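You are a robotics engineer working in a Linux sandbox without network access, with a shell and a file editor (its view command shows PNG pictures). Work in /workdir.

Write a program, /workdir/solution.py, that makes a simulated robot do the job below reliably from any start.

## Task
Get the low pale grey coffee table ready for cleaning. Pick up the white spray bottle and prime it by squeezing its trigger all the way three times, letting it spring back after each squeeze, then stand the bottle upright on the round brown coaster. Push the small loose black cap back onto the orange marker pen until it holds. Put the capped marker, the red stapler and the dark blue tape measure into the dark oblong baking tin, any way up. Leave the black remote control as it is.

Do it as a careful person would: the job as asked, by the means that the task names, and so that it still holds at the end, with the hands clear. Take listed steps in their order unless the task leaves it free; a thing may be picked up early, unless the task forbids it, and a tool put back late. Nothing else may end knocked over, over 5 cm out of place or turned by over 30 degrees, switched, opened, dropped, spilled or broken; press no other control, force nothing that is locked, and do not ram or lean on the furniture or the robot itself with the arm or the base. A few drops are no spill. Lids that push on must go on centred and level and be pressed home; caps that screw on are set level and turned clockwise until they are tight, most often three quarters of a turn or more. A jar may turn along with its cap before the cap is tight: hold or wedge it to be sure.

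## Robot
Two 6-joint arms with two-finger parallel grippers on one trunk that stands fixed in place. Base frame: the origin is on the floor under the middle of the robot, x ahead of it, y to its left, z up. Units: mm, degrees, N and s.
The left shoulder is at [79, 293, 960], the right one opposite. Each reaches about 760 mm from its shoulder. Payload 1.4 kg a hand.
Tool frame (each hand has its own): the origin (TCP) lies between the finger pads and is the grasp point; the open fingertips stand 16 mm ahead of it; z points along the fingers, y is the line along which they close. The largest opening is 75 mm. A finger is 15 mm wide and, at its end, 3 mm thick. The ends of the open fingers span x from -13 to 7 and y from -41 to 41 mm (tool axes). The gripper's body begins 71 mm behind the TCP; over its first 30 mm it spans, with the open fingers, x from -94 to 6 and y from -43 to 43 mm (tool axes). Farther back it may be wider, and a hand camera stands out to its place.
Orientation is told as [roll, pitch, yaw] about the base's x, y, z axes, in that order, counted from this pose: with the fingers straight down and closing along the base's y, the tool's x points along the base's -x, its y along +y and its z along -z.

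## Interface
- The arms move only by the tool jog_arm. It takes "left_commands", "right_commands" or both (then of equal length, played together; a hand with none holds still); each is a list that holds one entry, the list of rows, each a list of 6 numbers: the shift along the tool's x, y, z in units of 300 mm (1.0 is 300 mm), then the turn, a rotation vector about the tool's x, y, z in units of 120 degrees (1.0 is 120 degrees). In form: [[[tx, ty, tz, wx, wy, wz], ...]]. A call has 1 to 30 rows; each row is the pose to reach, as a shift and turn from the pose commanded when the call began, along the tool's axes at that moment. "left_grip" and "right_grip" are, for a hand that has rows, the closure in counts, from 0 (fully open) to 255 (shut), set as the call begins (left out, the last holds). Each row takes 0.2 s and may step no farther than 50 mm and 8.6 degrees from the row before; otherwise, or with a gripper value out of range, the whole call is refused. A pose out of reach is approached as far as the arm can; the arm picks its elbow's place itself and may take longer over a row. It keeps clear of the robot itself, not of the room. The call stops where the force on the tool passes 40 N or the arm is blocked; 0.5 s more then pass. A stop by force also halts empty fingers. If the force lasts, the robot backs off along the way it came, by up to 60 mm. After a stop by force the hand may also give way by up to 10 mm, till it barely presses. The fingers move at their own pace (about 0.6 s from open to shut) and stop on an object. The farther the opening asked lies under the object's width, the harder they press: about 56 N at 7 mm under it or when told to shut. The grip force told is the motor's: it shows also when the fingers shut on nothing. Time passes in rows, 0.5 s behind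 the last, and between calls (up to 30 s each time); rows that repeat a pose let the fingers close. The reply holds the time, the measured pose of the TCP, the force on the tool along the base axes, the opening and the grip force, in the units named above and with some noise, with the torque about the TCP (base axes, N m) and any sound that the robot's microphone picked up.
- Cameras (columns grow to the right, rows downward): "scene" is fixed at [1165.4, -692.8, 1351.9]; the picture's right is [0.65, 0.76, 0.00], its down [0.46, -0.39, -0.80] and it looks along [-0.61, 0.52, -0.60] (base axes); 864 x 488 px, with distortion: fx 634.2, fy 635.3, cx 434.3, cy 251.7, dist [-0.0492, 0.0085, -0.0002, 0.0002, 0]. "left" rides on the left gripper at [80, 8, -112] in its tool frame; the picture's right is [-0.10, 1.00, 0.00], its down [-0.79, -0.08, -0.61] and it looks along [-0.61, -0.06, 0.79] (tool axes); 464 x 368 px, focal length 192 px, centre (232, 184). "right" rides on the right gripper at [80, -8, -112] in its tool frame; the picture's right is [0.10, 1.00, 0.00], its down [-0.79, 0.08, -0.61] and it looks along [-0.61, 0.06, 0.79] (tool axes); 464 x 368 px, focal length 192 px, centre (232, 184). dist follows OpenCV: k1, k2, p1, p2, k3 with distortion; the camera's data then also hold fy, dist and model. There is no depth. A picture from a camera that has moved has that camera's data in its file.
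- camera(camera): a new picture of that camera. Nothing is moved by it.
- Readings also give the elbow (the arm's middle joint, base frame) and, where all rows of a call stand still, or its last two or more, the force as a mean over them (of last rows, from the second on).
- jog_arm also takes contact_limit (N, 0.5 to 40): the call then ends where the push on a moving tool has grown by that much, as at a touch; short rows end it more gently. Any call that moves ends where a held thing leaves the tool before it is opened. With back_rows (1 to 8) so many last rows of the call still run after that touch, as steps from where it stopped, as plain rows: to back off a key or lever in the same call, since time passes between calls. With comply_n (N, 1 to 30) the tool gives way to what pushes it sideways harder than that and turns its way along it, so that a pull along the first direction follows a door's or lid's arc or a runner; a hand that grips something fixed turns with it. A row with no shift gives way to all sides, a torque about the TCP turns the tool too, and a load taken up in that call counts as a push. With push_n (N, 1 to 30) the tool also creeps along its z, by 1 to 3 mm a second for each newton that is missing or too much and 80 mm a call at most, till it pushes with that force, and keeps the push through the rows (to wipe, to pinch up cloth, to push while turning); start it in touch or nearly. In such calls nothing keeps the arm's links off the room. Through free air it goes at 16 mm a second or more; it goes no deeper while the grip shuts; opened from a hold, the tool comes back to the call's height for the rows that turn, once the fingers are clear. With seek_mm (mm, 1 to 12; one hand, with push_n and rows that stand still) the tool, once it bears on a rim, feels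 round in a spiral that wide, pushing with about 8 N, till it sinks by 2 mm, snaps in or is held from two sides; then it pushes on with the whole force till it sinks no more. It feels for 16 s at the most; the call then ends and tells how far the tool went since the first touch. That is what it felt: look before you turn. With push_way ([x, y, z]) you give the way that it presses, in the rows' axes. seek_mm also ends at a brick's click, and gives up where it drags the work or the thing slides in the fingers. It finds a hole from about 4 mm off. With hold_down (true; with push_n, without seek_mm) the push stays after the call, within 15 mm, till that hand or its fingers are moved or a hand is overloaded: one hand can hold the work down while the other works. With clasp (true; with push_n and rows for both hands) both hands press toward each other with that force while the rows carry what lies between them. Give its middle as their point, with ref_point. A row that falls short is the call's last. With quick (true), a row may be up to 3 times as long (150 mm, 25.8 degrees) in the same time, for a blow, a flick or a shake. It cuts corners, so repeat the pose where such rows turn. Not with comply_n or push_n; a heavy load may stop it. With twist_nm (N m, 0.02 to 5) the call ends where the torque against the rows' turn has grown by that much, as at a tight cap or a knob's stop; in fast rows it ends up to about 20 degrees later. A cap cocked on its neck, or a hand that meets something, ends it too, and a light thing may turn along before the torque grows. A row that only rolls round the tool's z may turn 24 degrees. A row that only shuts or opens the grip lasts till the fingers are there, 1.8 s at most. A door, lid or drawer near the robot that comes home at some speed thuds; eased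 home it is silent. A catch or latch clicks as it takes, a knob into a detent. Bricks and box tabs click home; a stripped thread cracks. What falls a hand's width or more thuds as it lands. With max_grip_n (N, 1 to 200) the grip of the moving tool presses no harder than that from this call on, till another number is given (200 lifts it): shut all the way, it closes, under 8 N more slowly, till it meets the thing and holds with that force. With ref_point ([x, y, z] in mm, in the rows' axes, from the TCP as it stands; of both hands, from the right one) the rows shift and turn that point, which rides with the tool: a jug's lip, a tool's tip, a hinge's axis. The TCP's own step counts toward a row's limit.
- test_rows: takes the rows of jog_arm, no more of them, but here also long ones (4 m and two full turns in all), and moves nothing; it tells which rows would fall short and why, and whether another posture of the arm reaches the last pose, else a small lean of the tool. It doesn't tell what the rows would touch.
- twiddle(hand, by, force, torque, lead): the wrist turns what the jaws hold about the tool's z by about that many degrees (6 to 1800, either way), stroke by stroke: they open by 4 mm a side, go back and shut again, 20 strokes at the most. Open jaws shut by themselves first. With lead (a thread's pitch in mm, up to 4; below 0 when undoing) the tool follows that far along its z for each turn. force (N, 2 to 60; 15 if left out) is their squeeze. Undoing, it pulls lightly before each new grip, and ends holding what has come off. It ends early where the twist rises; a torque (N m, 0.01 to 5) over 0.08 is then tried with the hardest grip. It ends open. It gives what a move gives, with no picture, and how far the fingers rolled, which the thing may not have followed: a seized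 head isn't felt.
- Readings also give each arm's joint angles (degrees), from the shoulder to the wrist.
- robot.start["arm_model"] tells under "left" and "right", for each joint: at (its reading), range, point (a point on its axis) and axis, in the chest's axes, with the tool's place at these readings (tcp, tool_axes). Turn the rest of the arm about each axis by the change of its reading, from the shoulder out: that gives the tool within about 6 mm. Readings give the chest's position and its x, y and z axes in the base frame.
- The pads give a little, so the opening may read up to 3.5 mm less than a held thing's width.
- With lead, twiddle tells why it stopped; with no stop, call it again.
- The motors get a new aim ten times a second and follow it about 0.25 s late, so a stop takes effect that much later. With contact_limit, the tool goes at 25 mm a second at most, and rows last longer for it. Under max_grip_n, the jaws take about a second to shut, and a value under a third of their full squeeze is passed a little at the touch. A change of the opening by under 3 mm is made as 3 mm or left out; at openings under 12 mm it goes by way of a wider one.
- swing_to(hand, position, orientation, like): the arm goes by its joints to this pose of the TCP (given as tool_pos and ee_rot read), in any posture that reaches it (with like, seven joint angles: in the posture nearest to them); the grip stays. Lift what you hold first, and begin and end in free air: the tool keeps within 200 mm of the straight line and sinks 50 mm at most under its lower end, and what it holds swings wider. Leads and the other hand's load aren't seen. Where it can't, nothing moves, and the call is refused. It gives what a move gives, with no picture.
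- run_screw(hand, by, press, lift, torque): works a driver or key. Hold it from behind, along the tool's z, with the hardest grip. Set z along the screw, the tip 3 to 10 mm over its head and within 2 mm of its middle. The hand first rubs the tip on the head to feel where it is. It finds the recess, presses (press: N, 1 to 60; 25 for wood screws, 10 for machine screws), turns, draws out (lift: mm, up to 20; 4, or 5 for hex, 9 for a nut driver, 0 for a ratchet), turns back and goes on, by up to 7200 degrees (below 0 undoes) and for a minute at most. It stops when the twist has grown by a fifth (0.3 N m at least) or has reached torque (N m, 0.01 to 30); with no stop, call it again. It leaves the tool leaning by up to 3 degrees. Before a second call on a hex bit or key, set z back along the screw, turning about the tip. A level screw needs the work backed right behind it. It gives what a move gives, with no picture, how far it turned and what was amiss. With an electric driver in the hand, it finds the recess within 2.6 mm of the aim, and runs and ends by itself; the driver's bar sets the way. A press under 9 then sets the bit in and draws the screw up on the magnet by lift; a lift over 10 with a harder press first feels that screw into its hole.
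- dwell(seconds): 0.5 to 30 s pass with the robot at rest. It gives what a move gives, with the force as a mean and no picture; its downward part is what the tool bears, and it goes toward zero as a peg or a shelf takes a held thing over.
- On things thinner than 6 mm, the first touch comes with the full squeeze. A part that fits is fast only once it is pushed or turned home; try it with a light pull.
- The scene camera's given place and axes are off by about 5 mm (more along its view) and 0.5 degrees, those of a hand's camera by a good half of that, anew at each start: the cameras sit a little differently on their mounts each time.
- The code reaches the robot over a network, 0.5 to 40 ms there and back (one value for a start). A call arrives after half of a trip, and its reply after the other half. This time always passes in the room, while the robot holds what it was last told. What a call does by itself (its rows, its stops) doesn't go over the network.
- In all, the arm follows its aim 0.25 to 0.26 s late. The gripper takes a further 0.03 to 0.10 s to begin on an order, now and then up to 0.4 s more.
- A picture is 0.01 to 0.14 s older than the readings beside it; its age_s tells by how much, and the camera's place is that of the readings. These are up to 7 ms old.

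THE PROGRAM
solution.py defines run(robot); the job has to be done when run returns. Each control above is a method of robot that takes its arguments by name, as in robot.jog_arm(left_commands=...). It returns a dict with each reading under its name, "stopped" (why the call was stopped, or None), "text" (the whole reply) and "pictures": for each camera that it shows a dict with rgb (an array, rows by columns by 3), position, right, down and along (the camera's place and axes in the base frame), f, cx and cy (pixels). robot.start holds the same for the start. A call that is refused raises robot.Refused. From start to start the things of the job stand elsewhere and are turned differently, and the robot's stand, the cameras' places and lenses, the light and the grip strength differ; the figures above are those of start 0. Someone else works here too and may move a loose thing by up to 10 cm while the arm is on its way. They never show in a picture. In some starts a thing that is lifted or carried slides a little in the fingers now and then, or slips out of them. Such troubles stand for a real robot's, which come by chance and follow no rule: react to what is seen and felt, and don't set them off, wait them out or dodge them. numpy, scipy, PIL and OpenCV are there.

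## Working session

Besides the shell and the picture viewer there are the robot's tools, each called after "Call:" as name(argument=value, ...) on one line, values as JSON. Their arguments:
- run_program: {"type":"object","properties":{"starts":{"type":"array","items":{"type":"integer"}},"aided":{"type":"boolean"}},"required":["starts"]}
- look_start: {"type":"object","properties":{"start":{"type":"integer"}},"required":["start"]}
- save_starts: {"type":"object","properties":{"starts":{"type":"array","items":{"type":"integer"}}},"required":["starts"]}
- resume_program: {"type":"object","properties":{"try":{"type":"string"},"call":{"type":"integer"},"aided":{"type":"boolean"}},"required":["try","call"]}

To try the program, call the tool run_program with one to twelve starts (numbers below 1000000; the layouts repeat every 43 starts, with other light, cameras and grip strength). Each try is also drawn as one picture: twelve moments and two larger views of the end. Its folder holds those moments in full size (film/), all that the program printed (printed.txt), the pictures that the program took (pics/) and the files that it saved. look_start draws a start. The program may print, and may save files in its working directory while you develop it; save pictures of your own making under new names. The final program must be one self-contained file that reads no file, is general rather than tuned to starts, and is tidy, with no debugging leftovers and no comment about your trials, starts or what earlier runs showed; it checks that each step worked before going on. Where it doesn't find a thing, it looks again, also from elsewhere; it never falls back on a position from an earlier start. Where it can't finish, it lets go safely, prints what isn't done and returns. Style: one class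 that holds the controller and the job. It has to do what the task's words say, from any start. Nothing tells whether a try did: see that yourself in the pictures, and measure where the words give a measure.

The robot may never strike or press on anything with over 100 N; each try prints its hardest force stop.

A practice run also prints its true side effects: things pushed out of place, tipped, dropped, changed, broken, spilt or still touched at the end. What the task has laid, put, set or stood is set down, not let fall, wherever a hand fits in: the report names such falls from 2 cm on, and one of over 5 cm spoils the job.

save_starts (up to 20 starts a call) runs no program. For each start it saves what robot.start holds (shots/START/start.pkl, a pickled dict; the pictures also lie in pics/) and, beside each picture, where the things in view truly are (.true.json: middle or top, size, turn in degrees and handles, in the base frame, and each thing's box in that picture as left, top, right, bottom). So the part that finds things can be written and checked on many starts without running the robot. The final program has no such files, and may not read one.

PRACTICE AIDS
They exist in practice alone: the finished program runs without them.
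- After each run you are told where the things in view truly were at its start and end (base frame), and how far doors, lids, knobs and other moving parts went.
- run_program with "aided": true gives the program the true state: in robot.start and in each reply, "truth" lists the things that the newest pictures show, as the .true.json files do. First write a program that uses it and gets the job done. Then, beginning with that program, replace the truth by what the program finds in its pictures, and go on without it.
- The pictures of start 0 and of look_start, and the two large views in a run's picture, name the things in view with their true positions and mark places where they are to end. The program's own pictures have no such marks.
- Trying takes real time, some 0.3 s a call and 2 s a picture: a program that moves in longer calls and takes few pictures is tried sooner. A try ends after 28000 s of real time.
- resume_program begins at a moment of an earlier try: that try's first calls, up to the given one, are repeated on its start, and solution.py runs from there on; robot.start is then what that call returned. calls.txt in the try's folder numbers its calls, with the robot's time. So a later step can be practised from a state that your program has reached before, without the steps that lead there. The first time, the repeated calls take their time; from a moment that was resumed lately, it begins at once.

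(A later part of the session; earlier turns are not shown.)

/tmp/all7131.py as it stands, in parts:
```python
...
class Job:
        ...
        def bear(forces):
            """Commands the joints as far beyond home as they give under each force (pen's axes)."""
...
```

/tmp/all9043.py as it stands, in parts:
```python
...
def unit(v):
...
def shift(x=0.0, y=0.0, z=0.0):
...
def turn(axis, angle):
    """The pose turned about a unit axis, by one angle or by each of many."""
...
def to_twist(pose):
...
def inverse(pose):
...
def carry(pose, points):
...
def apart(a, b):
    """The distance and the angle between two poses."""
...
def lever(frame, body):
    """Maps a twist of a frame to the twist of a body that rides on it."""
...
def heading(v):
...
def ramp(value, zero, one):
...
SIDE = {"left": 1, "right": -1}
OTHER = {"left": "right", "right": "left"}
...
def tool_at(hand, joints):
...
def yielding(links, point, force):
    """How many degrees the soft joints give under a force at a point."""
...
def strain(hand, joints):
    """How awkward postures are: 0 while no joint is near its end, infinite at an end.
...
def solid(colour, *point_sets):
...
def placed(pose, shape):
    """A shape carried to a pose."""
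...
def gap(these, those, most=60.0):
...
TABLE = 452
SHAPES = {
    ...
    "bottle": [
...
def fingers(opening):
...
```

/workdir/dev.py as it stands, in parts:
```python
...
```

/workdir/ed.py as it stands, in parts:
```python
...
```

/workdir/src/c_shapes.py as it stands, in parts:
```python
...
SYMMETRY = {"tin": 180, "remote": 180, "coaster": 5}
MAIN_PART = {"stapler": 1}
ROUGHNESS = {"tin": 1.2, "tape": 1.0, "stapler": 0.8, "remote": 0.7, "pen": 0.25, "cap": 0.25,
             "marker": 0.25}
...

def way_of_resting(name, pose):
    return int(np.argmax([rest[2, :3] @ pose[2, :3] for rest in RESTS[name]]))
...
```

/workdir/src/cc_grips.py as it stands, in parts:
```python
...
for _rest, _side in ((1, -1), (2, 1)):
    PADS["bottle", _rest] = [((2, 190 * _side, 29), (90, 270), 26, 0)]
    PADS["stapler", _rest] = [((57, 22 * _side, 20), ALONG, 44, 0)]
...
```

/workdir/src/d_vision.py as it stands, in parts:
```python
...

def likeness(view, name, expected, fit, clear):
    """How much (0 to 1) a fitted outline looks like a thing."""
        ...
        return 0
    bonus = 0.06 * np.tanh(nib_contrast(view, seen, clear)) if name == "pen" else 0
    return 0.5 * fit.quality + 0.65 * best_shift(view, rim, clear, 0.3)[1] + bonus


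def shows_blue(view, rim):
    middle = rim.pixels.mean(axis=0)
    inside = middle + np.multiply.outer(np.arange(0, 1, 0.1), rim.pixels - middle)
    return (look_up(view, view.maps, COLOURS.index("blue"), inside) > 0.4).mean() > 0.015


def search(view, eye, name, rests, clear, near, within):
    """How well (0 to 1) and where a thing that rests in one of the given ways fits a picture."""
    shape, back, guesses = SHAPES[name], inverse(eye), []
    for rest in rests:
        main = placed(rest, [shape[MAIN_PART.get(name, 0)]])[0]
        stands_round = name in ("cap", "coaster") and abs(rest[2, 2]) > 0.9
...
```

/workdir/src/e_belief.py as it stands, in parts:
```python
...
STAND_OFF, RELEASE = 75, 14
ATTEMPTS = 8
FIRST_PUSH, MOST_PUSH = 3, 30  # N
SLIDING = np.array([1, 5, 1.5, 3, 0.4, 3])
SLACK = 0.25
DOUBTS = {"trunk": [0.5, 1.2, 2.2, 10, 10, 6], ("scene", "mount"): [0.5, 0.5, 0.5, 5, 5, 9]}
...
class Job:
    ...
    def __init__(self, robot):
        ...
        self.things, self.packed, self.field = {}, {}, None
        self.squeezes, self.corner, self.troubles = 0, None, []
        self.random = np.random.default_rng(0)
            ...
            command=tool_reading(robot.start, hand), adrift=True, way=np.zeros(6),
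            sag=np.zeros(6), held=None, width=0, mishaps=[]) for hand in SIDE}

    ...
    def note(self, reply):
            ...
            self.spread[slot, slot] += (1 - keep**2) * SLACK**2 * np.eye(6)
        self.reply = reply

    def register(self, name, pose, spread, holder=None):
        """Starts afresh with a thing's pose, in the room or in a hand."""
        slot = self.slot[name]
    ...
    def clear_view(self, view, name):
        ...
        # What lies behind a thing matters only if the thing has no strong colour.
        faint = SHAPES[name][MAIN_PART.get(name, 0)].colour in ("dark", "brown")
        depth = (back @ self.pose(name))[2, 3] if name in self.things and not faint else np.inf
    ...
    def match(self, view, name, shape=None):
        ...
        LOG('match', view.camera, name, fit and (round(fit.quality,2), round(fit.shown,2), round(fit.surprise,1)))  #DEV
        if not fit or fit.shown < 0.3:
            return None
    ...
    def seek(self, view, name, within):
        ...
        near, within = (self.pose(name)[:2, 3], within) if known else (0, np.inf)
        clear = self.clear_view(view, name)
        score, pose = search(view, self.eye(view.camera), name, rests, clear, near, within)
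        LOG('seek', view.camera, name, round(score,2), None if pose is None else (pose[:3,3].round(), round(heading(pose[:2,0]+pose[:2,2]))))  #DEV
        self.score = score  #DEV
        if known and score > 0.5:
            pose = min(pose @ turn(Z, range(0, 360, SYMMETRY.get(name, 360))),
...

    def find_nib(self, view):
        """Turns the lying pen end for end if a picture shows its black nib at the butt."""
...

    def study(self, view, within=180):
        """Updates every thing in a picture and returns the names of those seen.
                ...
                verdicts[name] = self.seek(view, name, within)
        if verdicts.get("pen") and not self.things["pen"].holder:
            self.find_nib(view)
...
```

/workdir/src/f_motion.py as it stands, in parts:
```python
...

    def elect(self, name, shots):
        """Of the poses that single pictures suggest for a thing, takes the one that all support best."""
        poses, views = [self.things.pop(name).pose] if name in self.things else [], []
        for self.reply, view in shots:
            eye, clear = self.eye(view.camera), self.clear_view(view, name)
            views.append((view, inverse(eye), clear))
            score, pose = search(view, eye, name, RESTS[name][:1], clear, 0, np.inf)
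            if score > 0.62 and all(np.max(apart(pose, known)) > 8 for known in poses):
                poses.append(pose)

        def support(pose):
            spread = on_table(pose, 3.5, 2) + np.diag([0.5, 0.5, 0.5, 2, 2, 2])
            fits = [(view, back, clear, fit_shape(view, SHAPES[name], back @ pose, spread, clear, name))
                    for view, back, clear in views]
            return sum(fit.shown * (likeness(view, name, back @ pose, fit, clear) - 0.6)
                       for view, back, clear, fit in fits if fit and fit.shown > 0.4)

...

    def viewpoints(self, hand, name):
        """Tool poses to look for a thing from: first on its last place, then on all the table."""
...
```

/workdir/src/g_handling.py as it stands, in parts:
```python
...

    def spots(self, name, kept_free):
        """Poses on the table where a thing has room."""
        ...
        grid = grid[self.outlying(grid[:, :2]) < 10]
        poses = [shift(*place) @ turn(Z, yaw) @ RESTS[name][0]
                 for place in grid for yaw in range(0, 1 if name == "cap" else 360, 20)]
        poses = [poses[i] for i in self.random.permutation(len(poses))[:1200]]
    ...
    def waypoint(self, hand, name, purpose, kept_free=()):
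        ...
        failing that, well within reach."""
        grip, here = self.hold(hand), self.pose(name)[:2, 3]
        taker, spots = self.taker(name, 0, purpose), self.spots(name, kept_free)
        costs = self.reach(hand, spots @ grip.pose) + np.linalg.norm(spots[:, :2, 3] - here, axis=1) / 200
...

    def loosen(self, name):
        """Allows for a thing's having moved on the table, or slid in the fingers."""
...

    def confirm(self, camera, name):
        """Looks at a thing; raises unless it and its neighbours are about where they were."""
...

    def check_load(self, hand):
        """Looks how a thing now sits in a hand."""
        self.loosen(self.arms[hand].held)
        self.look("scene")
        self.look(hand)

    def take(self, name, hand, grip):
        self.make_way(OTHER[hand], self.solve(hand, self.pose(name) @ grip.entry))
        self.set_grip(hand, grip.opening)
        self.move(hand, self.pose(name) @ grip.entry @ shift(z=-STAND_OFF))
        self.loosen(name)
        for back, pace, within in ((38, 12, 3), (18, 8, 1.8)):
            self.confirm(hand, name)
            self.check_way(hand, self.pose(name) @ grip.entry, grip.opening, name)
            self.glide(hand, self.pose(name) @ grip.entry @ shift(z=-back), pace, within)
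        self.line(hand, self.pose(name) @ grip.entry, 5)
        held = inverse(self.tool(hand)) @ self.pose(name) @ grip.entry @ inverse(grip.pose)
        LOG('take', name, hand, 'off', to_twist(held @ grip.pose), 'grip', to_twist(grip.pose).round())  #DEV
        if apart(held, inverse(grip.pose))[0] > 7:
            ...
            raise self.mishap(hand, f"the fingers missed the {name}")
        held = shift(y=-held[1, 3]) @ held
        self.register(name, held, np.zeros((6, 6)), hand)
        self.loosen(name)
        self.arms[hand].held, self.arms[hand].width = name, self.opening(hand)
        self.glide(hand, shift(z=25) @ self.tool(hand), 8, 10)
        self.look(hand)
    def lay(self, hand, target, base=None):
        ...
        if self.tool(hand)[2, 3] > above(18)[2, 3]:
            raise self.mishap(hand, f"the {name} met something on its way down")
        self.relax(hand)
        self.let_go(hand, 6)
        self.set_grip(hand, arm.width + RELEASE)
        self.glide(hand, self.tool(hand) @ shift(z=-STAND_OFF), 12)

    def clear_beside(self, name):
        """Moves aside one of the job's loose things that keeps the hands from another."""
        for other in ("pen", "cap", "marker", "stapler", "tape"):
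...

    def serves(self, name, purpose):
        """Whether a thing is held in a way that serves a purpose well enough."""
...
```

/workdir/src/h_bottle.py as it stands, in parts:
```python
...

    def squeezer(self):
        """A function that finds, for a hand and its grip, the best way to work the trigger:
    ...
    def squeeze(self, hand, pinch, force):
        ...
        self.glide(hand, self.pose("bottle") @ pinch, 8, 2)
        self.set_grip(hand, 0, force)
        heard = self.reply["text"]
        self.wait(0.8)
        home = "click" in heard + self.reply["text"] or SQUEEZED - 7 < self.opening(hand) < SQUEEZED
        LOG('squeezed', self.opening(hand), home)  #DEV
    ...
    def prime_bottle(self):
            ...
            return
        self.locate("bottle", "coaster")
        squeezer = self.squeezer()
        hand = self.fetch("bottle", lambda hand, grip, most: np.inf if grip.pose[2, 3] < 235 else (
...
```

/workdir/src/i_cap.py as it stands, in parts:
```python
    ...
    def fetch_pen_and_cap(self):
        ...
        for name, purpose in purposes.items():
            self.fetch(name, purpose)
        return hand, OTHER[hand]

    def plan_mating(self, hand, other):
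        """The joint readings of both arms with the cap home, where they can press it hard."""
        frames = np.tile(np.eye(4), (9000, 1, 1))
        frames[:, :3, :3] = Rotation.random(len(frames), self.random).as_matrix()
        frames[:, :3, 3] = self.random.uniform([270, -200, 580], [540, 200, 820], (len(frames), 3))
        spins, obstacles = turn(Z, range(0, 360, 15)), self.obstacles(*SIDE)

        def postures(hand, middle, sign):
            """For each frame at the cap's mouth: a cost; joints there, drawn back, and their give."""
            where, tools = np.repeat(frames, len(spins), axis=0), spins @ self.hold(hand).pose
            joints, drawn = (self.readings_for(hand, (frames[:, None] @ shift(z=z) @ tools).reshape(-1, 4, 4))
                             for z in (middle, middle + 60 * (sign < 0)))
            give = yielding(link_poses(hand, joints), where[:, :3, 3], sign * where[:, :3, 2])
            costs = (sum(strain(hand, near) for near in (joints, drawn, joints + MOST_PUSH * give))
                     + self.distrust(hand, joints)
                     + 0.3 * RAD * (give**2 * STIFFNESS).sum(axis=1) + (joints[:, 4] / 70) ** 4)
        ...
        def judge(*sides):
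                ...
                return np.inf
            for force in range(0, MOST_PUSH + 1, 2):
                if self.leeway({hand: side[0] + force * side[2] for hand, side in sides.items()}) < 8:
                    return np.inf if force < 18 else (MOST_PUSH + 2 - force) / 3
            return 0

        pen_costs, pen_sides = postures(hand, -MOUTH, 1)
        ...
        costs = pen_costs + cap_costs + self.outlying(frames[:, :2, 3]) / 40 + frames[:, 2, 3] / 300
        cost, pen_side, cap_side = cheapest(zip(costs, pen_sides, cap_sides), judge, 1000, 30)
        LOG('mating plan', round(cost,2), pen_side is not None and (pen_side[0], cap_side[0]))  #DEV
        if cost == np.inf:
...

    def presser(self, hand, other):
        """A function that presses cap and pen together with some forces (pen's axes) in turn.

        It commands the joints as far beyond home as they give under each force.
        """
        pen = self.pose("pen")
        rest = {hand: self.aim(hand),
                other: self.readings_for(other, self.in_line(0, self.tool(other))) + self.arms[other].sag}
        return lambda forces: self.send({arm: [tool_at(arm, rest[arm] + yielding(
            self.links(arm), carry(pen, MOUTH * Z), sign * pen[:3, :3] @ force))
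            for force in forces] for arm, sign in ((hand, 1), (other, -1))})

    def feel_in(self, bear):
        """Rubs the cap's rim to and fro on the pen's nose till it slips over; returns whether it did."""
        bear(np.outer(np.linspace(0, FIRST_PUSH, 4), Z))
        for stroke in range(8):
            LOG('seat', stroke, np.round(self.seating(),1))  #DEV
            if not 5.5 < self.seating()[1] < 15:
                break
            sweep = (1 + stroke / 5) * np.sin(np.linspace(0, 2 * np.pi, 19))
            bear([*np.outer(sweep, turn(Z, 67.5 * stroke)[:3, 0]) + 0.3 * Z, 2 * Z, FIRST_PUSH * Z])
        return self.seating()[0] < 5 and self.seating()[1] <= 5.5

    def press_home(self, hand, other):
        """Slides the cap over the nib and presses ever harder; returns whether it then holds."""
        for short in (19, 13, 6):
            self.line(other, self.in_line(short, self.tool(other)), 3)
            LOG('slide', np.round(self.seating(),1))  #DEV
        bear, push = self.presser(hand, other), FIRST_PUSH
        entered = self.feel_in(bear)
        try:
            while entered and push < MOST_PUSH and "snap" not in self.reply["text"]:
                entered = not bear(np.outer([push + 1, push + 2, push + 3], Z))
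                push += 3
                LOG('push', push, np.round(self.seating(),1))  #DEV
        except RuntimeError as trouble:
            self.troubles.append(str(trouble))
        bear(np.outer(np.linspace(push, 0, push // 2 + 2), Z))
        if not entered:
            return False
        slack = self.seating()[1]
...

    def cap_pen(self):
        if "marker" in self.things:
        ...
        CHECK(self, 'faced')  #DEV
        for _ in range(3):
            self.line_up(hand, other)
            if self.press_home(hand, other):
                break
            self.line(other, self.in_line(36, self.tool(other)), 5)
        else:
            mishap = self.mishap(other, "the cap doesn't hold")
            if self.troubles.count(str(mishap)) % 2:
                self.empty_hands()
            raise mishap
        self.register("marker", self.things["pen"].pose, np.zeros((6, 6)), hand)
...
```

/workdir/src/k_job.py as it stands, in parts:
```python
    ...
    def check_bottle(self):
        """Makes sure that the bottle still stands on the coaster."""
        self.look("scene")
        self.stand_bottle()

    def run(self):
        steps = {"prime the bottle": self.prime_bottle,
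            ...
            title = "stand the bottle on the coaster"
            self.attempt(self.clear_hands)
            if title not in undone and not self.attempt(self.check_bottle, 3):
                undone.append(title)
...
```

View /workdir/v/o.jpg

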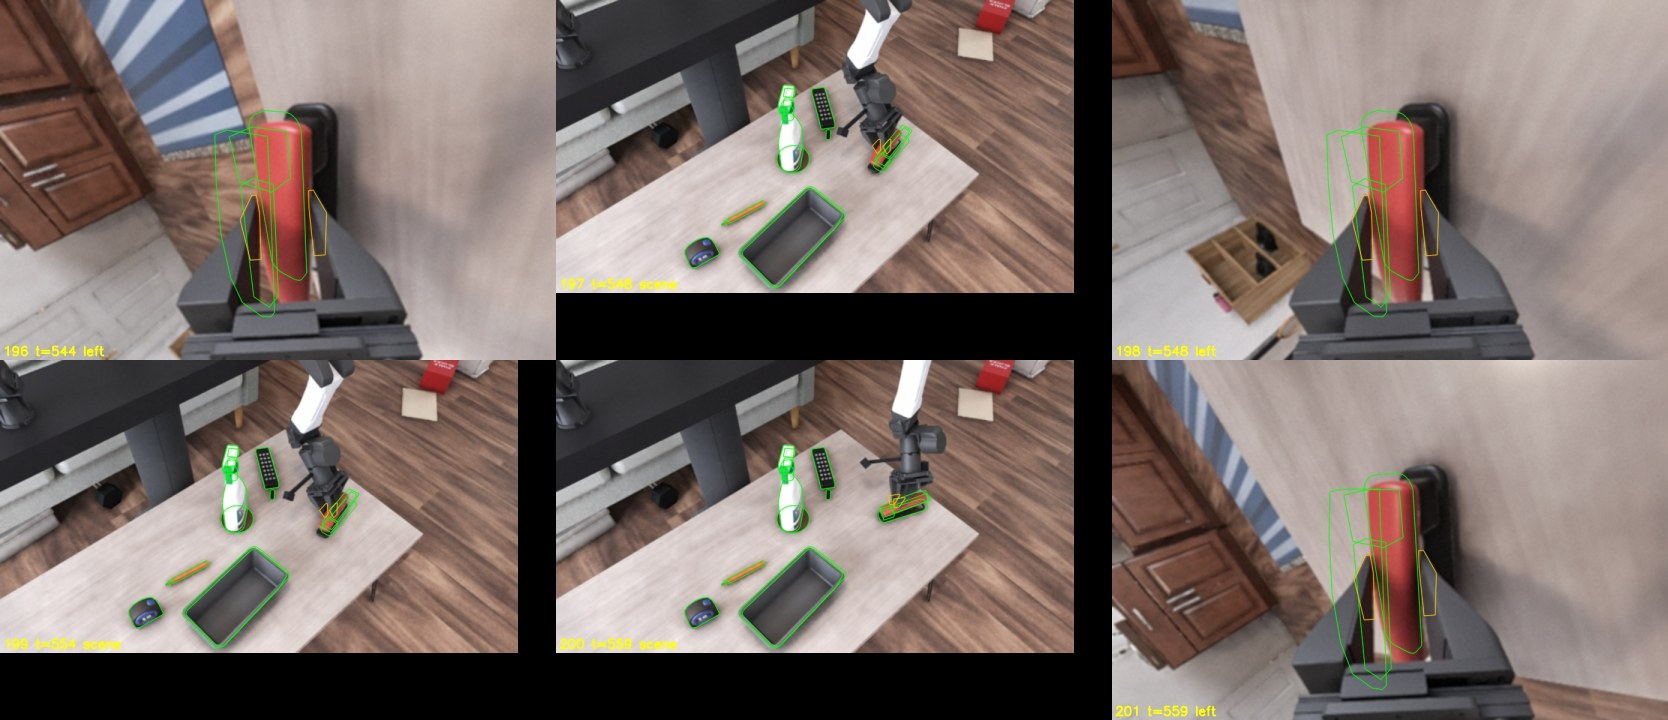

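```bash
cd /workdir && grep -n "on_table(" src/*.py | cut -c1-140; grep -E " pen|PIC|TROUBLE" runs/024_start5/log.txt | grep -v "None" | awk '$1>125 && $1<175' | cut -c1-130; python zoom.py 024_start5 pen 200 29 30 31
```

```text
src/d_vision.py:228:def on_table(pose, slide, spin):
src/d_vision.py:271:                    spread = on_table(pose, 100, 0.1)
src/d_vision.py:277:        spread = on_table(pose, 6, 8) + np.diag([1, 1, 1, 4, 4, 4])
src/e_belief.py:216:        self.register(name, pose, on_table(pose, 12, 6))
src/e_belief.py:226:            self.register("pen", pose, on_table(pose, 4, 2))
src/f_motion.py:276:        self.register(arm.held, pose, on_table(pose, doubt, doubt))
src/f_motion.py:335:                self.register(name, thing.pose, on_table(thing.pose, 6, 3))
src/f_motion.py:361:            spread = on_table(pose, 3.5, 2) + np.diag([0.5, 0.5, 0.5, 2, 2, 2])
src/f_motion.py:371:            self.register(name, pose, on_table(pose, 6, 3))
src/g_handling.py:102:            self.register(name, settled(name, thing.pose), on_table(settled(name, thing.pose), 10, 5))
 129.5 match right pen (0.95, 1.0, 0.3)
 129.5 PIC 24 right
 131.4 match right pen (0.96, 1.0, 0.1)
 131.4 PIC 25 right
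 134.8 take pen right off [-0.14  0.13  0.37  0.25  1.02  0.81] grip [  0.  80.   0. -12.   0. -10.]
 137.9 match right pen (1.0, 0.54, 0.3)
 137.9 PIC 26 right
 137.9 truth {'marker pen': ([347.0, -152.0, 483.0], 106.0, 90)}
 144.3 match scene pen (1.0, 0.16, 1.8)
 144.3 match scene pen (0.83, 0.16, 1.6)
 144.3 PIC 27 scene
 144.3 truth {'marker pen': ([435.0, 9.0, 483.0], 160.0, 88)}
 144.3 match right pen (0.79, 0.54, 0.3)
 144.3 PIC 28 right
 144.3 truth {'marker pen': ([435.0, 9.0, 483.0], 160.0, 88)}
 147.9 lay pen right off [-0.12  0.04  0.15 -0.98 -1.32  0.9 ]
 152.4 match right pen (0.92, 1.0, 0.4)
 152.4 PIC 29 right
 152.4 ready pen 2.08
 152.4 ready pen 2.08
 163.2 match left pen (0.82, 1.0, 0.5)
 163.2 PIC 30 left
 166.3 match left pen (1.0, 1.0, 0.6)
 166.3 PIC 31 left
 166.3 TROUBLE the pen has been moved [('cap_pen', 1887), ('fetch_pen_and_cap', 1746), ('fetch', 1622), ('take', 1529), ('confirm'
 166.3 match scene pen (1.0, 0.76, 2.2)
 166.3 PIC 32 scene
 166.3 ready pen 3.55
 166.3 ready pen 3.55
 174.7 match left pen (0.99, 1.0, 0.0)
 174.7 PIC 33 left
```

View /workdir/v/o.jpg

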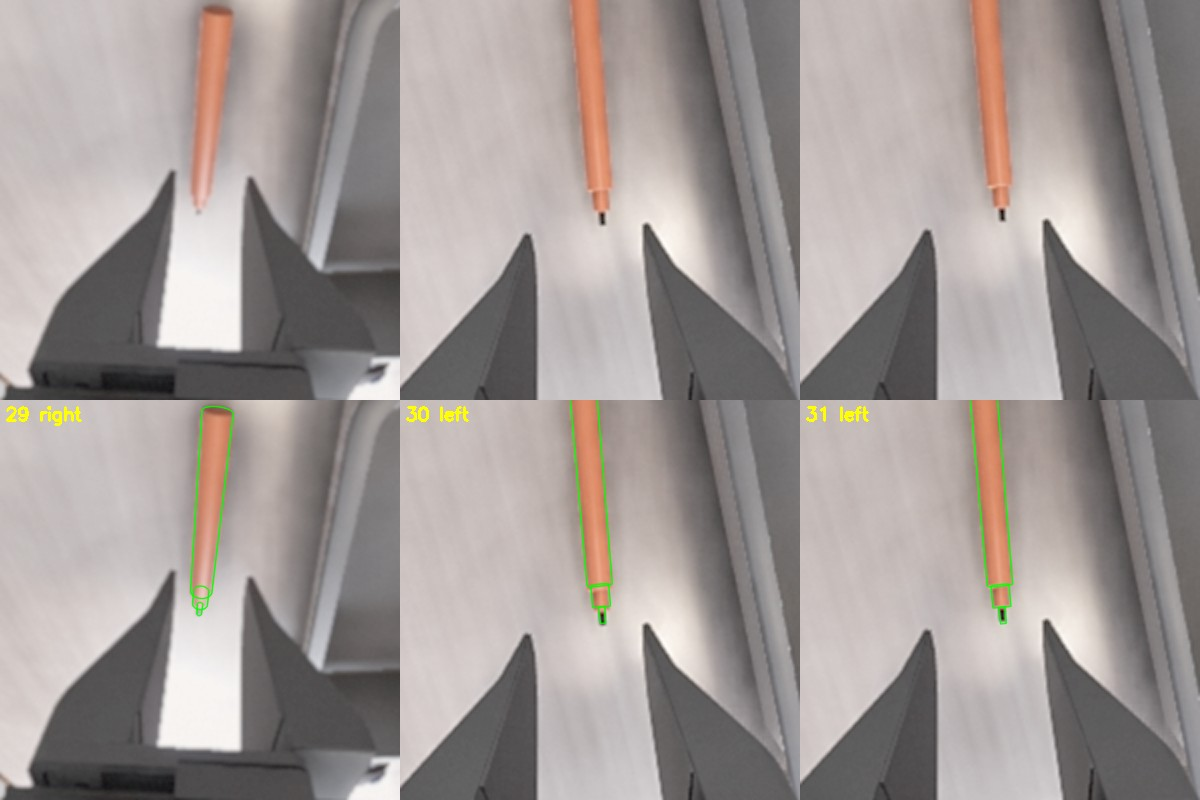

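```bash
cd /workdir && cp -r src src_026 && cat > /tmp/e1.py <<'EOF'
import sys;sys.path.insert(0,'/workdir')
from ed import *
# vision
cut('d_vision','def on_table(','def likeness','''def on_table(name, pose, slide, spin):
    """The covariance of a thing that may slide on the table, and spin about its main part."""
    hub = carry(pose, main_part(name).centre)
    rates = lever(shift(*hub[:2], TABLE), pose)
    return rates * np.array([0.2, 0.2, spin, slide, slide, 0.3]) ** 2 @ rates.T


''')
cut('d_vision','    bonus = 0.06','def shows_blue','''    return 0.5 * fit.quality + 0.65 * best_shift(view, rim, clear, 0.3)[1]


def support(name, pose, spread, sights):
    """How much some sights (a view, its camera's pose, its clear pixels) speak for a pose."""
    total = 0
    for view, eye, clear in sights:
        fit = fit_shape(view, SHAPES[name], inverse(eye) @ pose, spread, clear, name)
        if fit and fit.shown > 0.4:
            total += fit.shown * (likeness(view, name, inverse(eye) @ pose, fit, clear) - 0.6)
    return total


''')
sub('d_vision','main = placed(rest, [shape[MAIN_PART.get(name, 0)]])[0]','main = placed(rest, [main_part(name)])[0]')
sub('d_vision','on_table(pose, 100, 0.1)','on_table(name, pose, 100, 0.1)')
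sub('d_vision','on_table(pose, 6, 8)','on_table(name, pose, 6, 8)')
sub('c_shapes','MAIN_PART = {"stapler": 1}\n','')
sub('c_shapes','def way_of_resting','''def main_part(name):
    return SHAPES[name][1 if name == "stapler" else 0]


def way_of_resting''')
sub('e_belief','SHAPES[name][MAIN_PART.get(name, 0)].colour','main_part(name).colour')
sub('e_belief','on_table(pose, 12, 6)','on_table(name, pose, 12, 6)')
sub('e_belief','        self.score = score  #DEV\n','')
sub('e_belief','        if not fit or fit.shown < 0.3:','''        if not fit or fit.shown < (0.12 if name == "cap" and thing.holder else 0.3):''')
cut('e_belief','    def find_nib','    def study','''    def sight(self, view, name):
        return view, self.eye(view.camera), self.clear_view(view, name)

    def loosen(self, name):
        """Allows for a thing's having moved on the table, or slid in the fingers."""
        thing = self.things[name]
        if thing.holder:
            self.register(name, thing.pose, in_hand(thing.pose), thing.holder)
        else:
            pose = settled(name, thing.pose)
            self.register(name, pose, on_table(name, pose, 10, 5))

    def find_nib(self, view):
        """Turns the pen end for end if its outline fits a picture plainly better so."""
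        _, eye, clear = self.sight(view, "pen")
        seen, flip = inverse(eye) @ self.pose("pen"), shift(z=-9) @ turn(X, 180)
        fit, flipped = (fit_shape(view, SHAPES["pen"], pose, np.diag([1.0, 1, 0, 1, 1, 6]), clear, "pen")
                        for pose in (seen, seen @ flip))
        if fit and flipped and flipped.quality > fit.quality + 0.11:
            LOG('nib flipped')  #DEV
            self.things["pen"].pose = self.things["pen"].pose @ flip
            self.loosen("pen")
            self.match(view, "pen")

''')
sub('e_belief','''if verdicts.get("pen") and not self.things["pen"].holder:''','''if verdicts.get("pen") and view.camera != OTHER.get(self.things["pen"].holder):''')
sub('e_belief','SLIDING = np.array([1, 5, 1.5, 3, 0.4, 3])\n','')
sub('d_vision','def likeness','''def in_hand(pose):
    """The covariance of a thing that may slide and pivot between the fingers."""
    rates = lever(np.eye(4), pose)
    return rates * np.array([1, 5, 1.5, 3, 0.4, 3]) ** 2 @ rates.T


def likeness''')
cut('g_handling','    def loosen','    def confirm','')
sub('f_motion','on_table(pose, doubt, doubt)','on_table(arm.held, pose, doubt, doubt)')
sub('f_motion','on_table(thing.pose, 6, 3)','on_table(name, thing.pose, 6, 3)')
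cut('f_motion','    def elect','    def viewpoints','''    def elect(self, name, shots):
        """Of the poses that single pictures suggest for a thing, takes the best supported."""
        poses, sights = [self.things.pop(name).pose] if name in self.things else [], []
        for self.reply, view in shots:
            sights.append(self.sight(view, name))
            score, pose = search(*sights[-1], name, RESTS[name][:1], 0, np.inf)
            if score > 0.62 and all(np.max(apart(pose, known)) > 8 for known in poses):
                poses.append(pose)
        slop = np.diag([0.5, 0.5, 0.5, 2, 2, 2])
        votes = [support(name, pose, on_table(name, pose, 3.5, 2) + slop, sights) for pose in poses]
        LOG('elect', name, [(round(v,2), *p[:2,3].round(), round(heading(p[:2,0]+p[:2,2]))) for v,p in zip(votes,poses)])  #DEV
        if max(votes, default=0) > 0.2:
            pose = poses[np.argmax(votes)]
            self.register(name, pose, on_table(name, pose, 6, 3))

''')
sub('d_vision','def search(view, eye, name, rests, clear, near, within):','def search(view, eye, clear, name, rests, near, within):')
cut('e_belief','        clear = self.clear_view(view, name)\n        score','        LOG(\'seek\'','        score, pose = search(*self.sight(view, name), name, rests, near, within)\n')
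# handling
cut('g_handling','    def check_load','    def take(','''    def check_load(self, hand):
        """Looks how a thing now sits in a hand; it may have pivoted a long way."""
        name = self.arms[hand].held
        self.loosen(name)
        views = [self.picture(camera) for camera in ("scene", hand)]
        if not any([name in self.study(view) for view in views]):
            sights = [self.sight(view, name) for view in views]
            vote, held = max(((support(name, self.tool(hand) @ held, in_hand(held), sights), held)
                              for held in turn(Y, range(-90, 91, 9)) @ self.things[name].pose),
                             key=lambda entry: entry[0])
            LOG('pivot', name, round(vote,2), apart(held, self.things[name].pose))  #DEV
            if vote > 0.2:
                self.register(name, held, in_hand(held), hand)
                for view in views:
                    self.study(view)
        for view in views: SHOW(self, view)  #DEV

''')
sub('g_handling','held = shift(y=-held[1, 3]) @ held','held = shift(y=-(held @ grip.pose)[1, 3]) @ held')
EOF
python /tmp/e1.py && grep -n "on_table\|MAIN_PART\|search(" *.py | grep -v "^solution" | cut -c1-120; cat t_job.py; cat build.py
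```

```text
edg.py:10:    im=cr(v.rgb.astype(np.uint8)[...,::-1]);m=v.maps[COLOURS.index(SHAPES[name][MAIN_PART.get(name,0)].colour)
off.py:9:    for k,p in T.items(): j.register(k,settled(k,p),on_table(p,1,1))
t_d1.py:11:        sp=on_table(pose,6,8)+np.diag([1,1,1,4,4,4]);f=fit_shape(v,SHAPES['bottle'],back@pose,sp,clear,'bottl
t_tr.py:10:        if re.search('seat|snap|pull|slide',l): print('     ',l.strip())
x2.py:18:            m=re.search(r'\(row (\d+): the arm would meet the other arm; short by ([\d.]+) mm',t)
x7.py:12:            m=re.search(r'fall short: row ([\d, ]+)\((.*?);',t)
from off import *
import sys,multiprocessing,io,contextlib
spy();G=Job.route.__closure__[0].cell_contents.__globals__
def one(a):
    n,seed=a;L=[];G['LOG']=globals()['LOG']=lambda *a:L.append(a);sys.modules['off'].LOG=G['LOG'];G['CHECK']=lambda *a:0;G['traceback']=__import__('traceback')
    j=world(n);r=np.random.default_rng(seed*100+n)
    j.error[j.slot['trunk']]=r.normal(0,[.3,.4,1.5,7,7,3])+[0,-1.2,0,0,0,-5]
    for h in SIDE: j.error[j.slot[h,'offset']]=r.normal(0,[1.8,.7,1,2.3,1.6,2.8]);j.arms[h].command=tool_at(h,parked(h));j.arms[h].adrift=False
    j.robot=d=Dry(j);d.w=50;j.reply=dict(j.reply,text='',stopped=None)
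    j.look=lambda c:set(j.things);j.sight_tip=lambda c:True;y0=j.pose('pen')[1,3];fl=n in(3,13);j.field=ConvexHull([*(j.pose(k)[:2,3] for k in j.things),*box((360 if fl else j.pose('pen')[0,3]-130,560),(max(y0-230,-310),310),(0,))[:,:2]]).equations;j.survey=lambda:0
    take,sg=j.take,j.set_grip
    def take2(name,hand,grip): d.w=grip.width;take(name,hand,grip);d.w=50
    def sg2(hand,o,*a): sg(hand,o if o else d.w)
    j.take,j.set_grip=take2,sg2
    def ph(a,b): j.line(b,j.in_line(0,j.tool(b)));return True
    j.press_home=ph
    if PRE: PRE(j,r)
    t=time.time()
    with contextlib.redirect_stdout(io.StringIO()) as o: j.run()
    tk=' '.join(l[1][:3]+l[2][0].upper() for l in L if l[0]=='take');tr=list(dict.fromkeys(str(l[1])+'@'+'>'.join(f for f,_ in l[2][-4:]) for l in L if l[0]=='TROUBLE'))
    np_=[l for l in L if l[0]=='NOPATH'][:1]
    return f"{n:2d} {time.time()-t:3.0f}s {tk} {'' if 'is done' in o.getvalue() else o.getvalue().splitlines()[-1][:90]} {tr[:3] or ''} {np_ or ''}"
PRE=None
if __name__=='__main__':
    os.chdir('/tmp');seed=int(sys.argv[1]);ns=list(map(int,sys.argv[2:])) or range(30)
    with multiprocessing.Pool(2) as p:
        for s in p.imap(one,[(n,seed) for n in ns]): print(s,flush=True)
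import sys,glob,re
src=''.join(open(f).read() for f in sorted(glob.glob('/workdir/src/*.py')))
if len(sys.argv)>1 and sys.argv[1]=='final':
    out=''.join(l for l in src.splitlines(True) if '#DEV' not in l).rstrip()+'\n'
else:
    out=src+'\n\n'+open('/workdir/devtools.py').read()+open('/workdir/hooks.py').read()+'install()\n'+(open(sys.argv[1]).read() if len(sys.argv)>1 else '')
open('/workdir/solution.py','w').write(out);compile(out,'solution.py','exec');print(len(out.splitlines()),'lines')
```

```bash
cd /workdir && cat > /tmp/e2.py <<'EOF'
import sys;sys.path.insert(0,'/workdir')
from ed import *
sub('i_cap','''            self.fetch(name, purpose)
        return hand, OTHER[hand]
''','''            self.fetch(name, purpose)
        if not self.serves("pen", purposes["pen"]):
            raise RuntimeError("the pen sits badly in the fingers")
        return hand, OTHER[hand]

    def blindness(self, postures, obstacles):
        """How badly (0 to 1) the scene camera would show the cap's mouth at given joint
        readings: it should look across the view of the cap's hand, with nothing in line."""
        hand, eye = self.things["cap"].holder, self.eye("scene")[:3, 3]
        tool = self.links(hand, postures[hand])[6]
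        mouth = tool @ self.things["cap"].pose @ shift(z=-15.5)
        ray = solid(None, *(eye + way * (mouth[:3, 3] - eye) + np.r_[np.eye(3), [-np.ones(3)]] / 9
                            for way in (0.5, 1.4)))
        arms = [part for hand, joints in postures.items()
                for part in arm_shape(self.links(hand, joints), 14)]
        across = np.linalg.norm(np.cross(unit(np.cross(mouth[:3, 2], mouth[:3, 3] - eye)), tool[:3, 1]))
        return max(ramp(gap([ray], arms + obstacles, 6), 6, 0), ramp(across, 0.7, 0.2))
''')
sub('i_cap','''            for force in range(0, MOST_PUSH + 1, 2):
                if self.leeway({hand: side[0] + force * side[2] for hand, side in sides.items()}) < 8:
                    return np.inf if force < 18 else (MOST_PUSH + 2 - force) / 3
            return 0
''','''            cost = 1.5 * self.blindness({hand: (side[0] + side[1]) / 2 for hand, side in sides.items()},
                                        obstacles)
            for force in range(0, MOST_PUSH + 1, 2):
                if self.leeway({hand: side[0] + force * side[2] for hand, side in sides.items()}) < 8:
                    return np.inf if force < 18 else cost + (MOST_PUSH + 2 - force) / 3
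            return cost
''')
sub('i_cap','judge, 1000, 30)','judge, 1500, 80)')
sub('i_cap',"LOG('mating plan', round(cost,2), pen_side is not None and (pen_side[0], cap_side[0]))","LOG('mating plan', round(cost,2), pen_side is not None and (self.blindness({hand: pen_side[0], other: (cap_side[0]+cap_side[1])/2}, obstacles), pen_side[0], cap_side[0]))")
cut('i_cap','    def presser','    def cap_pen','''    def presser(self, hand, other):
        """A function that presses cap and pen together with some forces (pen's axes) in turn.

        It commands the joints as far beyond home as they give under each force.
        """
        home = self.pose("pen") @ shift(z=MOUTH)
        rests = {hand: self.aim(hand),
                 other: self.readings_for(other, self.in_line(0, self.tool(other))) + self.arms[other].sag}
        gives = {arm: np.array([yielding(self.links(arm), home[:3, 3], sign * way) for way in home[:3, :3].T])
                 for arm, sign in ((hand, 1), (other, -1))}
        return lambda forces: self.send({arm: tool_at(arm, rests[arm] + forces @ gives[arm]) for arm in rests})

    def feel_in(self, bear):
        """Rubs the cap's rim to and fro on the pen's nose till it slips over; returns whether it did."""
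        stopped = bear(np.outer(np.linspace(0, FIRST_PUSH, 4), Z))
        for stroke in range(8):
            aside, away = self.seating()
            LOG('seat', stroke, np.round(self.seating(),1))  #DEV
            if stopped or aside > 10 or not ENTERED < away < 15:
                break
            sweep = (1 + stroke / 5) * np.sin(np.linspace(0, 2 * np.pi, 19))
            stopped = bear([*np.outer(sweep, turn(Z, 67.5 * stroke)[:3, 0]) + 0.3 * Z, 2 * Z, FIRST_PUSH * Z])
        aside, away = self.seating()
        return not stopped and aside < 7 and away <= ENTERED

    def press_home(self, hand, other):
        """Slides the cap over the nib and presses ever harder, till it snaps on.

        Returns whether it did so and then stands a light pull.
        """
        for short in (19, 13, 6):
            self.line(other, self.in_line(short, self.tool(other)), 3)
            LOG('slide', np.round(self.seating(),1))  #DEV
        bear, push, self.heard = self.presser(hand, other), FIRST_PUSH, ""
        entered = self.feel_in(bear)
        while entered and push < MOST_PUSH and "snap" not in self.heard and self.seating()[0] < 9:
            try:
                if bear(np.outer([push + 1, push + 2, push + 3], Z)):
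                    return "snap" in self.heard
            except RuntimeError as trouble:
                self.troubles.append(str(trouble))
                break
            push += 3
            LOG('push', push, np.round(self.seating(),1))  #DEV
        if entered:
            bear(np.outer(np.linspace(push, 0, push // 2 + 2), Z))
        if "snap" not in self.heard:
            return False
        slack = self.seating()[1]
        bear(np.outer([-1, -2, -3, -3], Z))
        LOG('pull', round(slack,1), np.round(self.seating(),1))  #DEV
        holds = self.seating()[1] < slack + 8
        bear(np.outer([-2, -1, 0], Z))
        return holds

''')
sub('i_cap','''        for _ in range(3):
            self.line_up(hand, other)
''','''        for miss in (0, 4, -4, 0):
            self.line_up(hand, other)
            # Pictures tell least along the view of the cap's hand, so new tries aim off that way.
            cap = self.things["cap"]
            cap.pose = shift(*miss * np.cross(Y, cap.pose[:3, 2])) @ cap.pose
''')
sub('i_cap','''                break
            self.line(other, self.in_line(36, self.tool(other)), 5)
''','''                break
            self.line(hand, self.tool(hand), 5)
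            self.line(other, self.in_line(36, self.tool(other)), 5)
''')
sub('e_belief','FIRST_PUSH, MOST_PUSH = 3, 30  # N\n','FIRST_PUSH, MOST_PUSH = 3, 30  # N\nENTERED = 3.5  # how far short of home the cap reads, at most, once the pen\'s nose is in\n')
sub('e_belief','''        self.reply = reply

    def register''','''        self.reply = reply
        self.heard += "".join(line for line in reply["text"].splitlines() if line.startswith("heard"))

    def register''')
sub('e_belief','self.squeezes, self.corner, self.troubles = 0, None, []','self.squeezes, self.corner, self.troubles, self.heard = 0, None, [], ""')
sub('h_bottle','''        self.set_grip(hand, 0, force)
        heard = self.reply["text"]
        self.wait(0.8)
        home = "click" in heard + self.reply["text"] or''','''        self.heard = ""
        self.set_grip(hand, 0, force)
        self.wait(0.8)
        home = "click" in self.heard or''')
EOF
python /tmp/e2.py; sed -i 's/on_table(p,1,1)/on_table(k,p,1,1)/' off.py; python - <<'EOF'
import pickle
s=pickle.load(open('/workdir/runs/026_start13/shots.pkl','rb'));print(repr(s[2][0]['text'][:900]))
EOF
grep -h "SOUND" runs/02*/log.txt | cut -c8- | sort | uniq -c
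```

```text
"t: 15.3\nleft_tool_pos: [435.1, 280.4, 819.3]\nleft_ee_rot: [-0.1, -11.5, -10.1]\nleft_wrist_force: [-6.8, 1.0, 0.7]\nleft_moment: [0.04, 0.07, -0.02]\nleft_width: 74.9\nleft_grip_force: 0.1\nleft_joint angles: [3.1, 30.0, 0.0, 103.5, 35.1, 88.5, -6.8]\nleft_elbow: [212.1, 292.0, 1189.1]\nright_tool_pos: [377.6, -483.6, 837.1]\nright_ee_rot: [-0.1, -19.7, -30.0]\nright_wrist_force: [2.5, -0.3, 0.3]\nright_moment: [0.03, 0.01, -0.05]\nright_width: 74.9\nright_grip_force: 0.0\nright_joint angles: [-30.0, 20.1, 0.0, 114.5, 25.6, 90.1, -0.1]\nright_elbow: [156.0, -355.1, 1208.2]\nleft joints allow a turn about the tool's z of: [110.0, -130.0]\nchest position: [0.0, 0.1, 960.1]\nchest axes: [[1.0, 0.0, 0.0], [0.0, 1.0, 0.0], [0.0, 0.0, 1.0]]"
     40 SOUND heard: click
     10 SOUND heard: snap
      1 SOUND heard: thud
```

```bash
cd /workdir && grep -h -A1 "take bottle" runs/02[46]*/log.txt | grep width | awk '{print $3,$4}' | tr '\n' ';'; cat > /tmp/e3.py <<'EOF'
import sys;sys.path.insert(0,'/workdir')
from ed import *
sub('i_cap','''        if entered:
            bear(np.outer(np.linspace(push, 0, push // 2 + 2), Z))
''','''        bear(np.outer(np.linspace(push, 0, push // 2 + 2), Z))
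''')
sub('i_cap','''            self.line(hand, self.tool(hand), 5)
''','')
sub('i_cap','''            if self.troubles.count(str(mishap)) % 2:
                self.empty_hands()
''','''            if self.arms[other].rest:
                # Pictures don't show which end of a fallen cap is open.
                cap.pose = cap.pose @ turn(Z, 180) @ turn(Y, 180)
            elif self.troubles.count(str(mishap)) % 2:
                self.empty_hands()
''')
sub('i_cap','cap.pose @ turn(Z, 180) @ turn(Y, 180)','cap.pose @ turn(X, 180)')
sub('e_belief','held=None, width=0, mishaps=[]','held=None, width=0, rest=0, mishaps=[]')
sub('g_handling','''    def spots(self, name, kept_free):''','''    def spots(self, name, rest, kept_free):''')
sub('g_handling','''turn(Z, yaw) @ RESTS[name][0]
                 for place in grid for yaw in range(0, 1 if name == "cap" else 360, 20)]''','''turn(Z, yaw) @ RESTS[name][rest]
                 for place in grid for yaw in range(0, 1 if (name, rest) == ("cap", 0) else 360, 20)]''')
sub('g_handling','''        grip, here = self.hold(hand), self.pose(name)[:2, 3]
        taker, spots = self.taker(name, 0, purpose), self.spots(name, kept_free)''','''        grip, rest, here = self.hold(hand), self.arms[hand].rest, self.pose(name)[:2, 3]
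        taker, spots = self.taker(name, rest, purpose), self.spots(name, rest, kept_free)''')
sub('g_handling','    def take(self, name, hand, grip):\n','    def grasp(self, name, hand, grip):\n        """Closes a hand on a thing, after looking at it twice on the way in."""\n        arm = self.arms[hand]\n')
sub('g_handling','''        self.register(name, held, np.zeros((6, 6)), hand)
        self.loosen(name)
        self.arms[hand].held, self.arms[hand].width = name, self.opening(hand)
''','''        arm.held, arm.width, arm.rest = name, self.opening(hand), way_of_resting(name, self.pose(name))
        self.register(name, held, in_hand(held), hand)

    def take(self, name, hand, grip):
        self.grasp(name, hand, grip)
''')
sub('g_handling','''    def serves(self, name, purpose):''','''    def sink_loads(self):
        """The last resort: lowers whatever the hands hold straight to the table, and lets go."""
        for hand, arm in self.arms.items():
            if arm.held:
                self.line(hand, shift(z=TABLE - 3 - lowest(self.solids(arm.held))) @ self.tool(hand), 5)
                self.release(hand)

    def serves(self, name, purpose):''')
sub('g_handling','''on its way down")
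        self.relax(hand)
        self.let_go(hand, 6)
        self.set_grip(hand, arm.width + RELEASE)
''','''on its way down")
        self.release(hand)

    def release(self, hand):
        self.relax(hand)
        self.let_go(hand, 6)
        self.set_grip(hand, self.arms[hand].width + RELEASE)
''')
sub('h_bottle','''    def squeezer(self):''','''    def raising(self, hand, grip, most):
        """The cost and the arm's path of raising the fallen bottle by its neck. The foot
        slides on the table, which bears most of the weight, and may swing round."""
        pose, obstacles = self.pose("bottle"), most and self.obstacles("bottle", "coaster", *SIDE)
        ahead, lifts = unit(pose[:3, 2] * [1, 1, 0]), np.linspace(0, 90, 19)
        foot, load, options = shift(*pose[:2, 3], TABLE), self.solids("bottle", inverse(grip.pose)), []
        for drag, swing in itertools.product((60, 120, 180), range(-180, 181, 20)):
            poses = foot @ turn(Z, swing * ramp(lifts, 25, 90)) @ turn(np.cross(ahead, Z), lifts)
            poses[:, :3, 3] += np.outer(lifts / 90, drag * ahead) + np.outer(ramp(lifts, 70, 90), 12 * Z)
            path = self.readings_for(hand, poses @ inverse(foot) @ pose @ grip.pose)
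            options.append((3 * strain(hand, path).mean() + abs(swing) / 90 + drag / 200, path))

        def judge(path):
            return max(0 if self.room(hand, path[i], grip.width, obstacles, load if i > 8 else (), 16) > 3
                       else np.inf for i in range(3, 19, 3))

        return cheapest(options, judge, most, 1)[:2]

    def right_bottle(self):
        """Finds the bottle and the coaster, and raises the bottle if it has fallen over."""
        self.locate("bottle", "coaster")
        if self.things["bottle"].holder or not way_of_resting("bottle", self.pose("bottle")):
            return
        cost, hand, grip = self.best_take("bottle", lambda *way: self.raising(*way)[0])
        LOG('raise', round(cost,2))  #DEV
        if cost == np.inf:
            self.clear_beside("bottle")
            raise RuntimeError("the fallen bottle is hard to get at")
        self.park(OTHER[hand])
        self.grasp("bottle", hand, grip)
        cost, path = self.raising(hand, self.hold(hand), 40)
        if cost == np.inf or self.drive(hand, path, 8):
            self.release(hand)
            raise self.mishap(hand, "the bottle can't be raised")
        self.arms[hand].rest = 0
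        self.check_load(hand)

    def squeezer(self):''')
sub('h_bottle','''        self.locate("bottle", "coaster")
        squeezer =''','''        self.right_bottle()
        squeezer =''')
sub('h_bottle','''        self.locate("bottle", "coaster")
        if not self.bottle_stands():''','''        self.right_bottle()
        if not self.bottle_stands():''')
sub('cc_grips','(90, 270), 26, 0)]','(90, 270), 29.5, 0)]')
cut('k_job','    def run(self):','        self.attempt(self.clear_hands)\n        if self.troubles','''    def perform(self, step):
        """Does a step; if that fails for good, it leaves the hands empty and returns False."""
        done = self.attempt(step)
        if not done and not self.attempt(self.empty_hands, 4):
            self.attempt(self.sink_loads, 2)
        return done

    def run(self):
        steps = {"prime the bottle": self.prime_bottle,
                 "stand the bottle on the coaster": self.stand_bottle,
                 "cap the pen": self.cap_pen,
                 "put the marker in the tin": lambda: self.stow("marker"),
                 "put the stapler in the tin": lambda: self.stow("stapler"),
                 "put the tape measure in the tin": lambda: self.stow("tape"),
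                 "leave the bottle on the coaster": self.check_bottle}
        undone = list(steps)
        if self.attempt(self.survey):
            for title, step in steps.items():
                CHECK(self, title.split()[0] + title.split()[2])  #DEV
                if self.perform(step):
                    undone.remove(title)
''')
sub('k_job','''on the coaster."""
        self.look("scene")''','''on the coaster."""
        self.clear_hands()
        self.look("scene")''')
sub('e_belief','ATTEMPTS = 8','ATTEMPTS = 10')
EOF
python /tmp/e3.py; cat > t_d1.py <<'EOF'
from off import *
for n in (16,17,18,19,22):
    j,v=load('026_start13',n);s,p=search(*j.sight(v,'bottle'),'bottle',RESTS['bottle'],0,np.inf);print(n,v.camera,round(s,2),p is not None and (carry(p,[2,0,217]).round(),carry(p,[2,0,130]).round(),way_of_resting('bottle',p)))
j,v=load('026_start13',16);j.seek(v,'bottle',np.inf)
print(len(grips('bottle',1)),len(grips('bottle',2)))
t=time.time();c,h,g=j.best_take('bottle',lambda *w:j.raising(*w)[0]);print(c,h,g and to_twist(g.pose).round(),time.time()-t)
EOF
python t_d1.py
```

```text
23.8 25;23.8 25;24.0 25;23.8 25;24.0 25;24.0 25;30.4 29.5;23.9 25;16 scene 0.95 (array([440., 148., 481.]), array([386.,  80., 481.]), 2)
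17 right 0.74 (array([442., 148., 481.]), array([388.,  80., 481.]), 2)
18 right 0.82 (array([439., 147., 481.]), array([386.,  78., 481.]), 2)
19 right 0.83 (array([439., 147., 481.]), array([385.,  79., 481.]), 2)
22 scene 0.95 (array([440., 148., 481.]), array([386.,  80., 481.]), 2)
39 39
inf None None 0.2404625415802002
```

```bash
cd /workdir && cat > t_d2.py <<'EOF'
from off import *
j,v=load('026_start13',16);j.seek(v,'bottle',np.inf);pose=j.pose('bottle')
ob=j.obstacles('bottle',*SIDE)
for h in SIDE:
  for g in grips('bottle',2):
    if g.opening<57: continue
    T=pose@g.entry;r=j.reach(h,T)[0]
    print(h,'tilt dir',(T[:3,2]).round(2),'cam',T[:2,0].round(1),'q',j.readings_for(h,T).round(),'reach %.1f'%r,'crowd %.1f'%(j.crowding(h,T,g.opening,ob) if r<np.inf else -1),'raise %.1f %.1f'%(j.raising(h,g,0)[0],j.raising(h,g,20)[0]))
EOF
python t_d2.py
```

```text
left tilt dir [ 0.  0. -1.] cam [-0.6 -0.8] q [-21.  94.  70.  13.   1. -73.] reach 0.0 crowd 3.1 raise inf inf
left tilt dir [ 0.11  0.14 -0.98] cam [-0.6 -0.8] q [-25.  92.  76.   8.  -8. -76.] reach 0.0 crowd 2.7 raise inf inf
left tilt dir [ 0.21  0.27 -0.94] cam [-0.6 -0.7] q [-29.  91.  78.   5. -18. -80.] reach 0.0 crowd 2.2 raise inf inf
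left tilt dir [ 0.31  0.39 -0.87] cam [-0.5 -0.7] q [-33.  92.  78.   5. -28. -85.] reach 0.0 crowd 1.7 raise inf inf
left tilt dir [-0.11 -0.14 -0.98] cam [0.6 0.8] q [-29.  92.  76.  12.  11.  99.] reach 0.1 crowd 3.0 raise inf inf
left tilt dir [-0.31 -0.39 -0.87] cam [0.5 0.7] q [-21.  97.  65.  27.  30. 110.] reach inf crowd -1.0 raise 1.0 inf
left tilt dir [-0.39 -0.5  -0.78] cam [0.5 0.6] q [-17. 102.  53.  39.  37. 116.] reach inf crowd -1.0 raise inf inf
right tilt dir [ 0.  0. -1.] cam [-0.6 -0.8] q [50. nan nan nan -1. -2.] reach inf crowd -1.0 raise inf inf
right tilt dir [ 0.11  0.14 -0.98] cam [-0.6 -0.8] q [50. nan nan nan -1. -2.] reach inf crowd -1.0 raise inf inf
right tilt dir [ 0.21  0.27 -0.94] cam [-0.6 -0.7] q [50. nan nan nan -1. -2.] reach inf crowd -1.0 raise inf inf
right tilt dir [ 0.31  0.39 -0.87] cam [-0.5 -0.7] q [50. nan nan nan -2. -1.] reach inf crowd -1.0 raise inf inf
right tilt dir [-0.11 -0.14 -0.98] cam [0.6 0.8] q [ 50.  nan  nan  nan  -0. 178.] reach inf crowd -1.0 raise inf inf
right tilt dir [-0.31 -0.39 -0.87] cam [0.5 0.7] q [ 50.  nan  nan  nan   1. 178.] reach inf crowd -1.0 raise inf inf
right tilt dir [-0.39 -0.5  -0.78] cam [0.5 0.6] q [ 50.  nan  nan  nan   1. 178.] reach inf crowd -1.0 raise inf inf
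```

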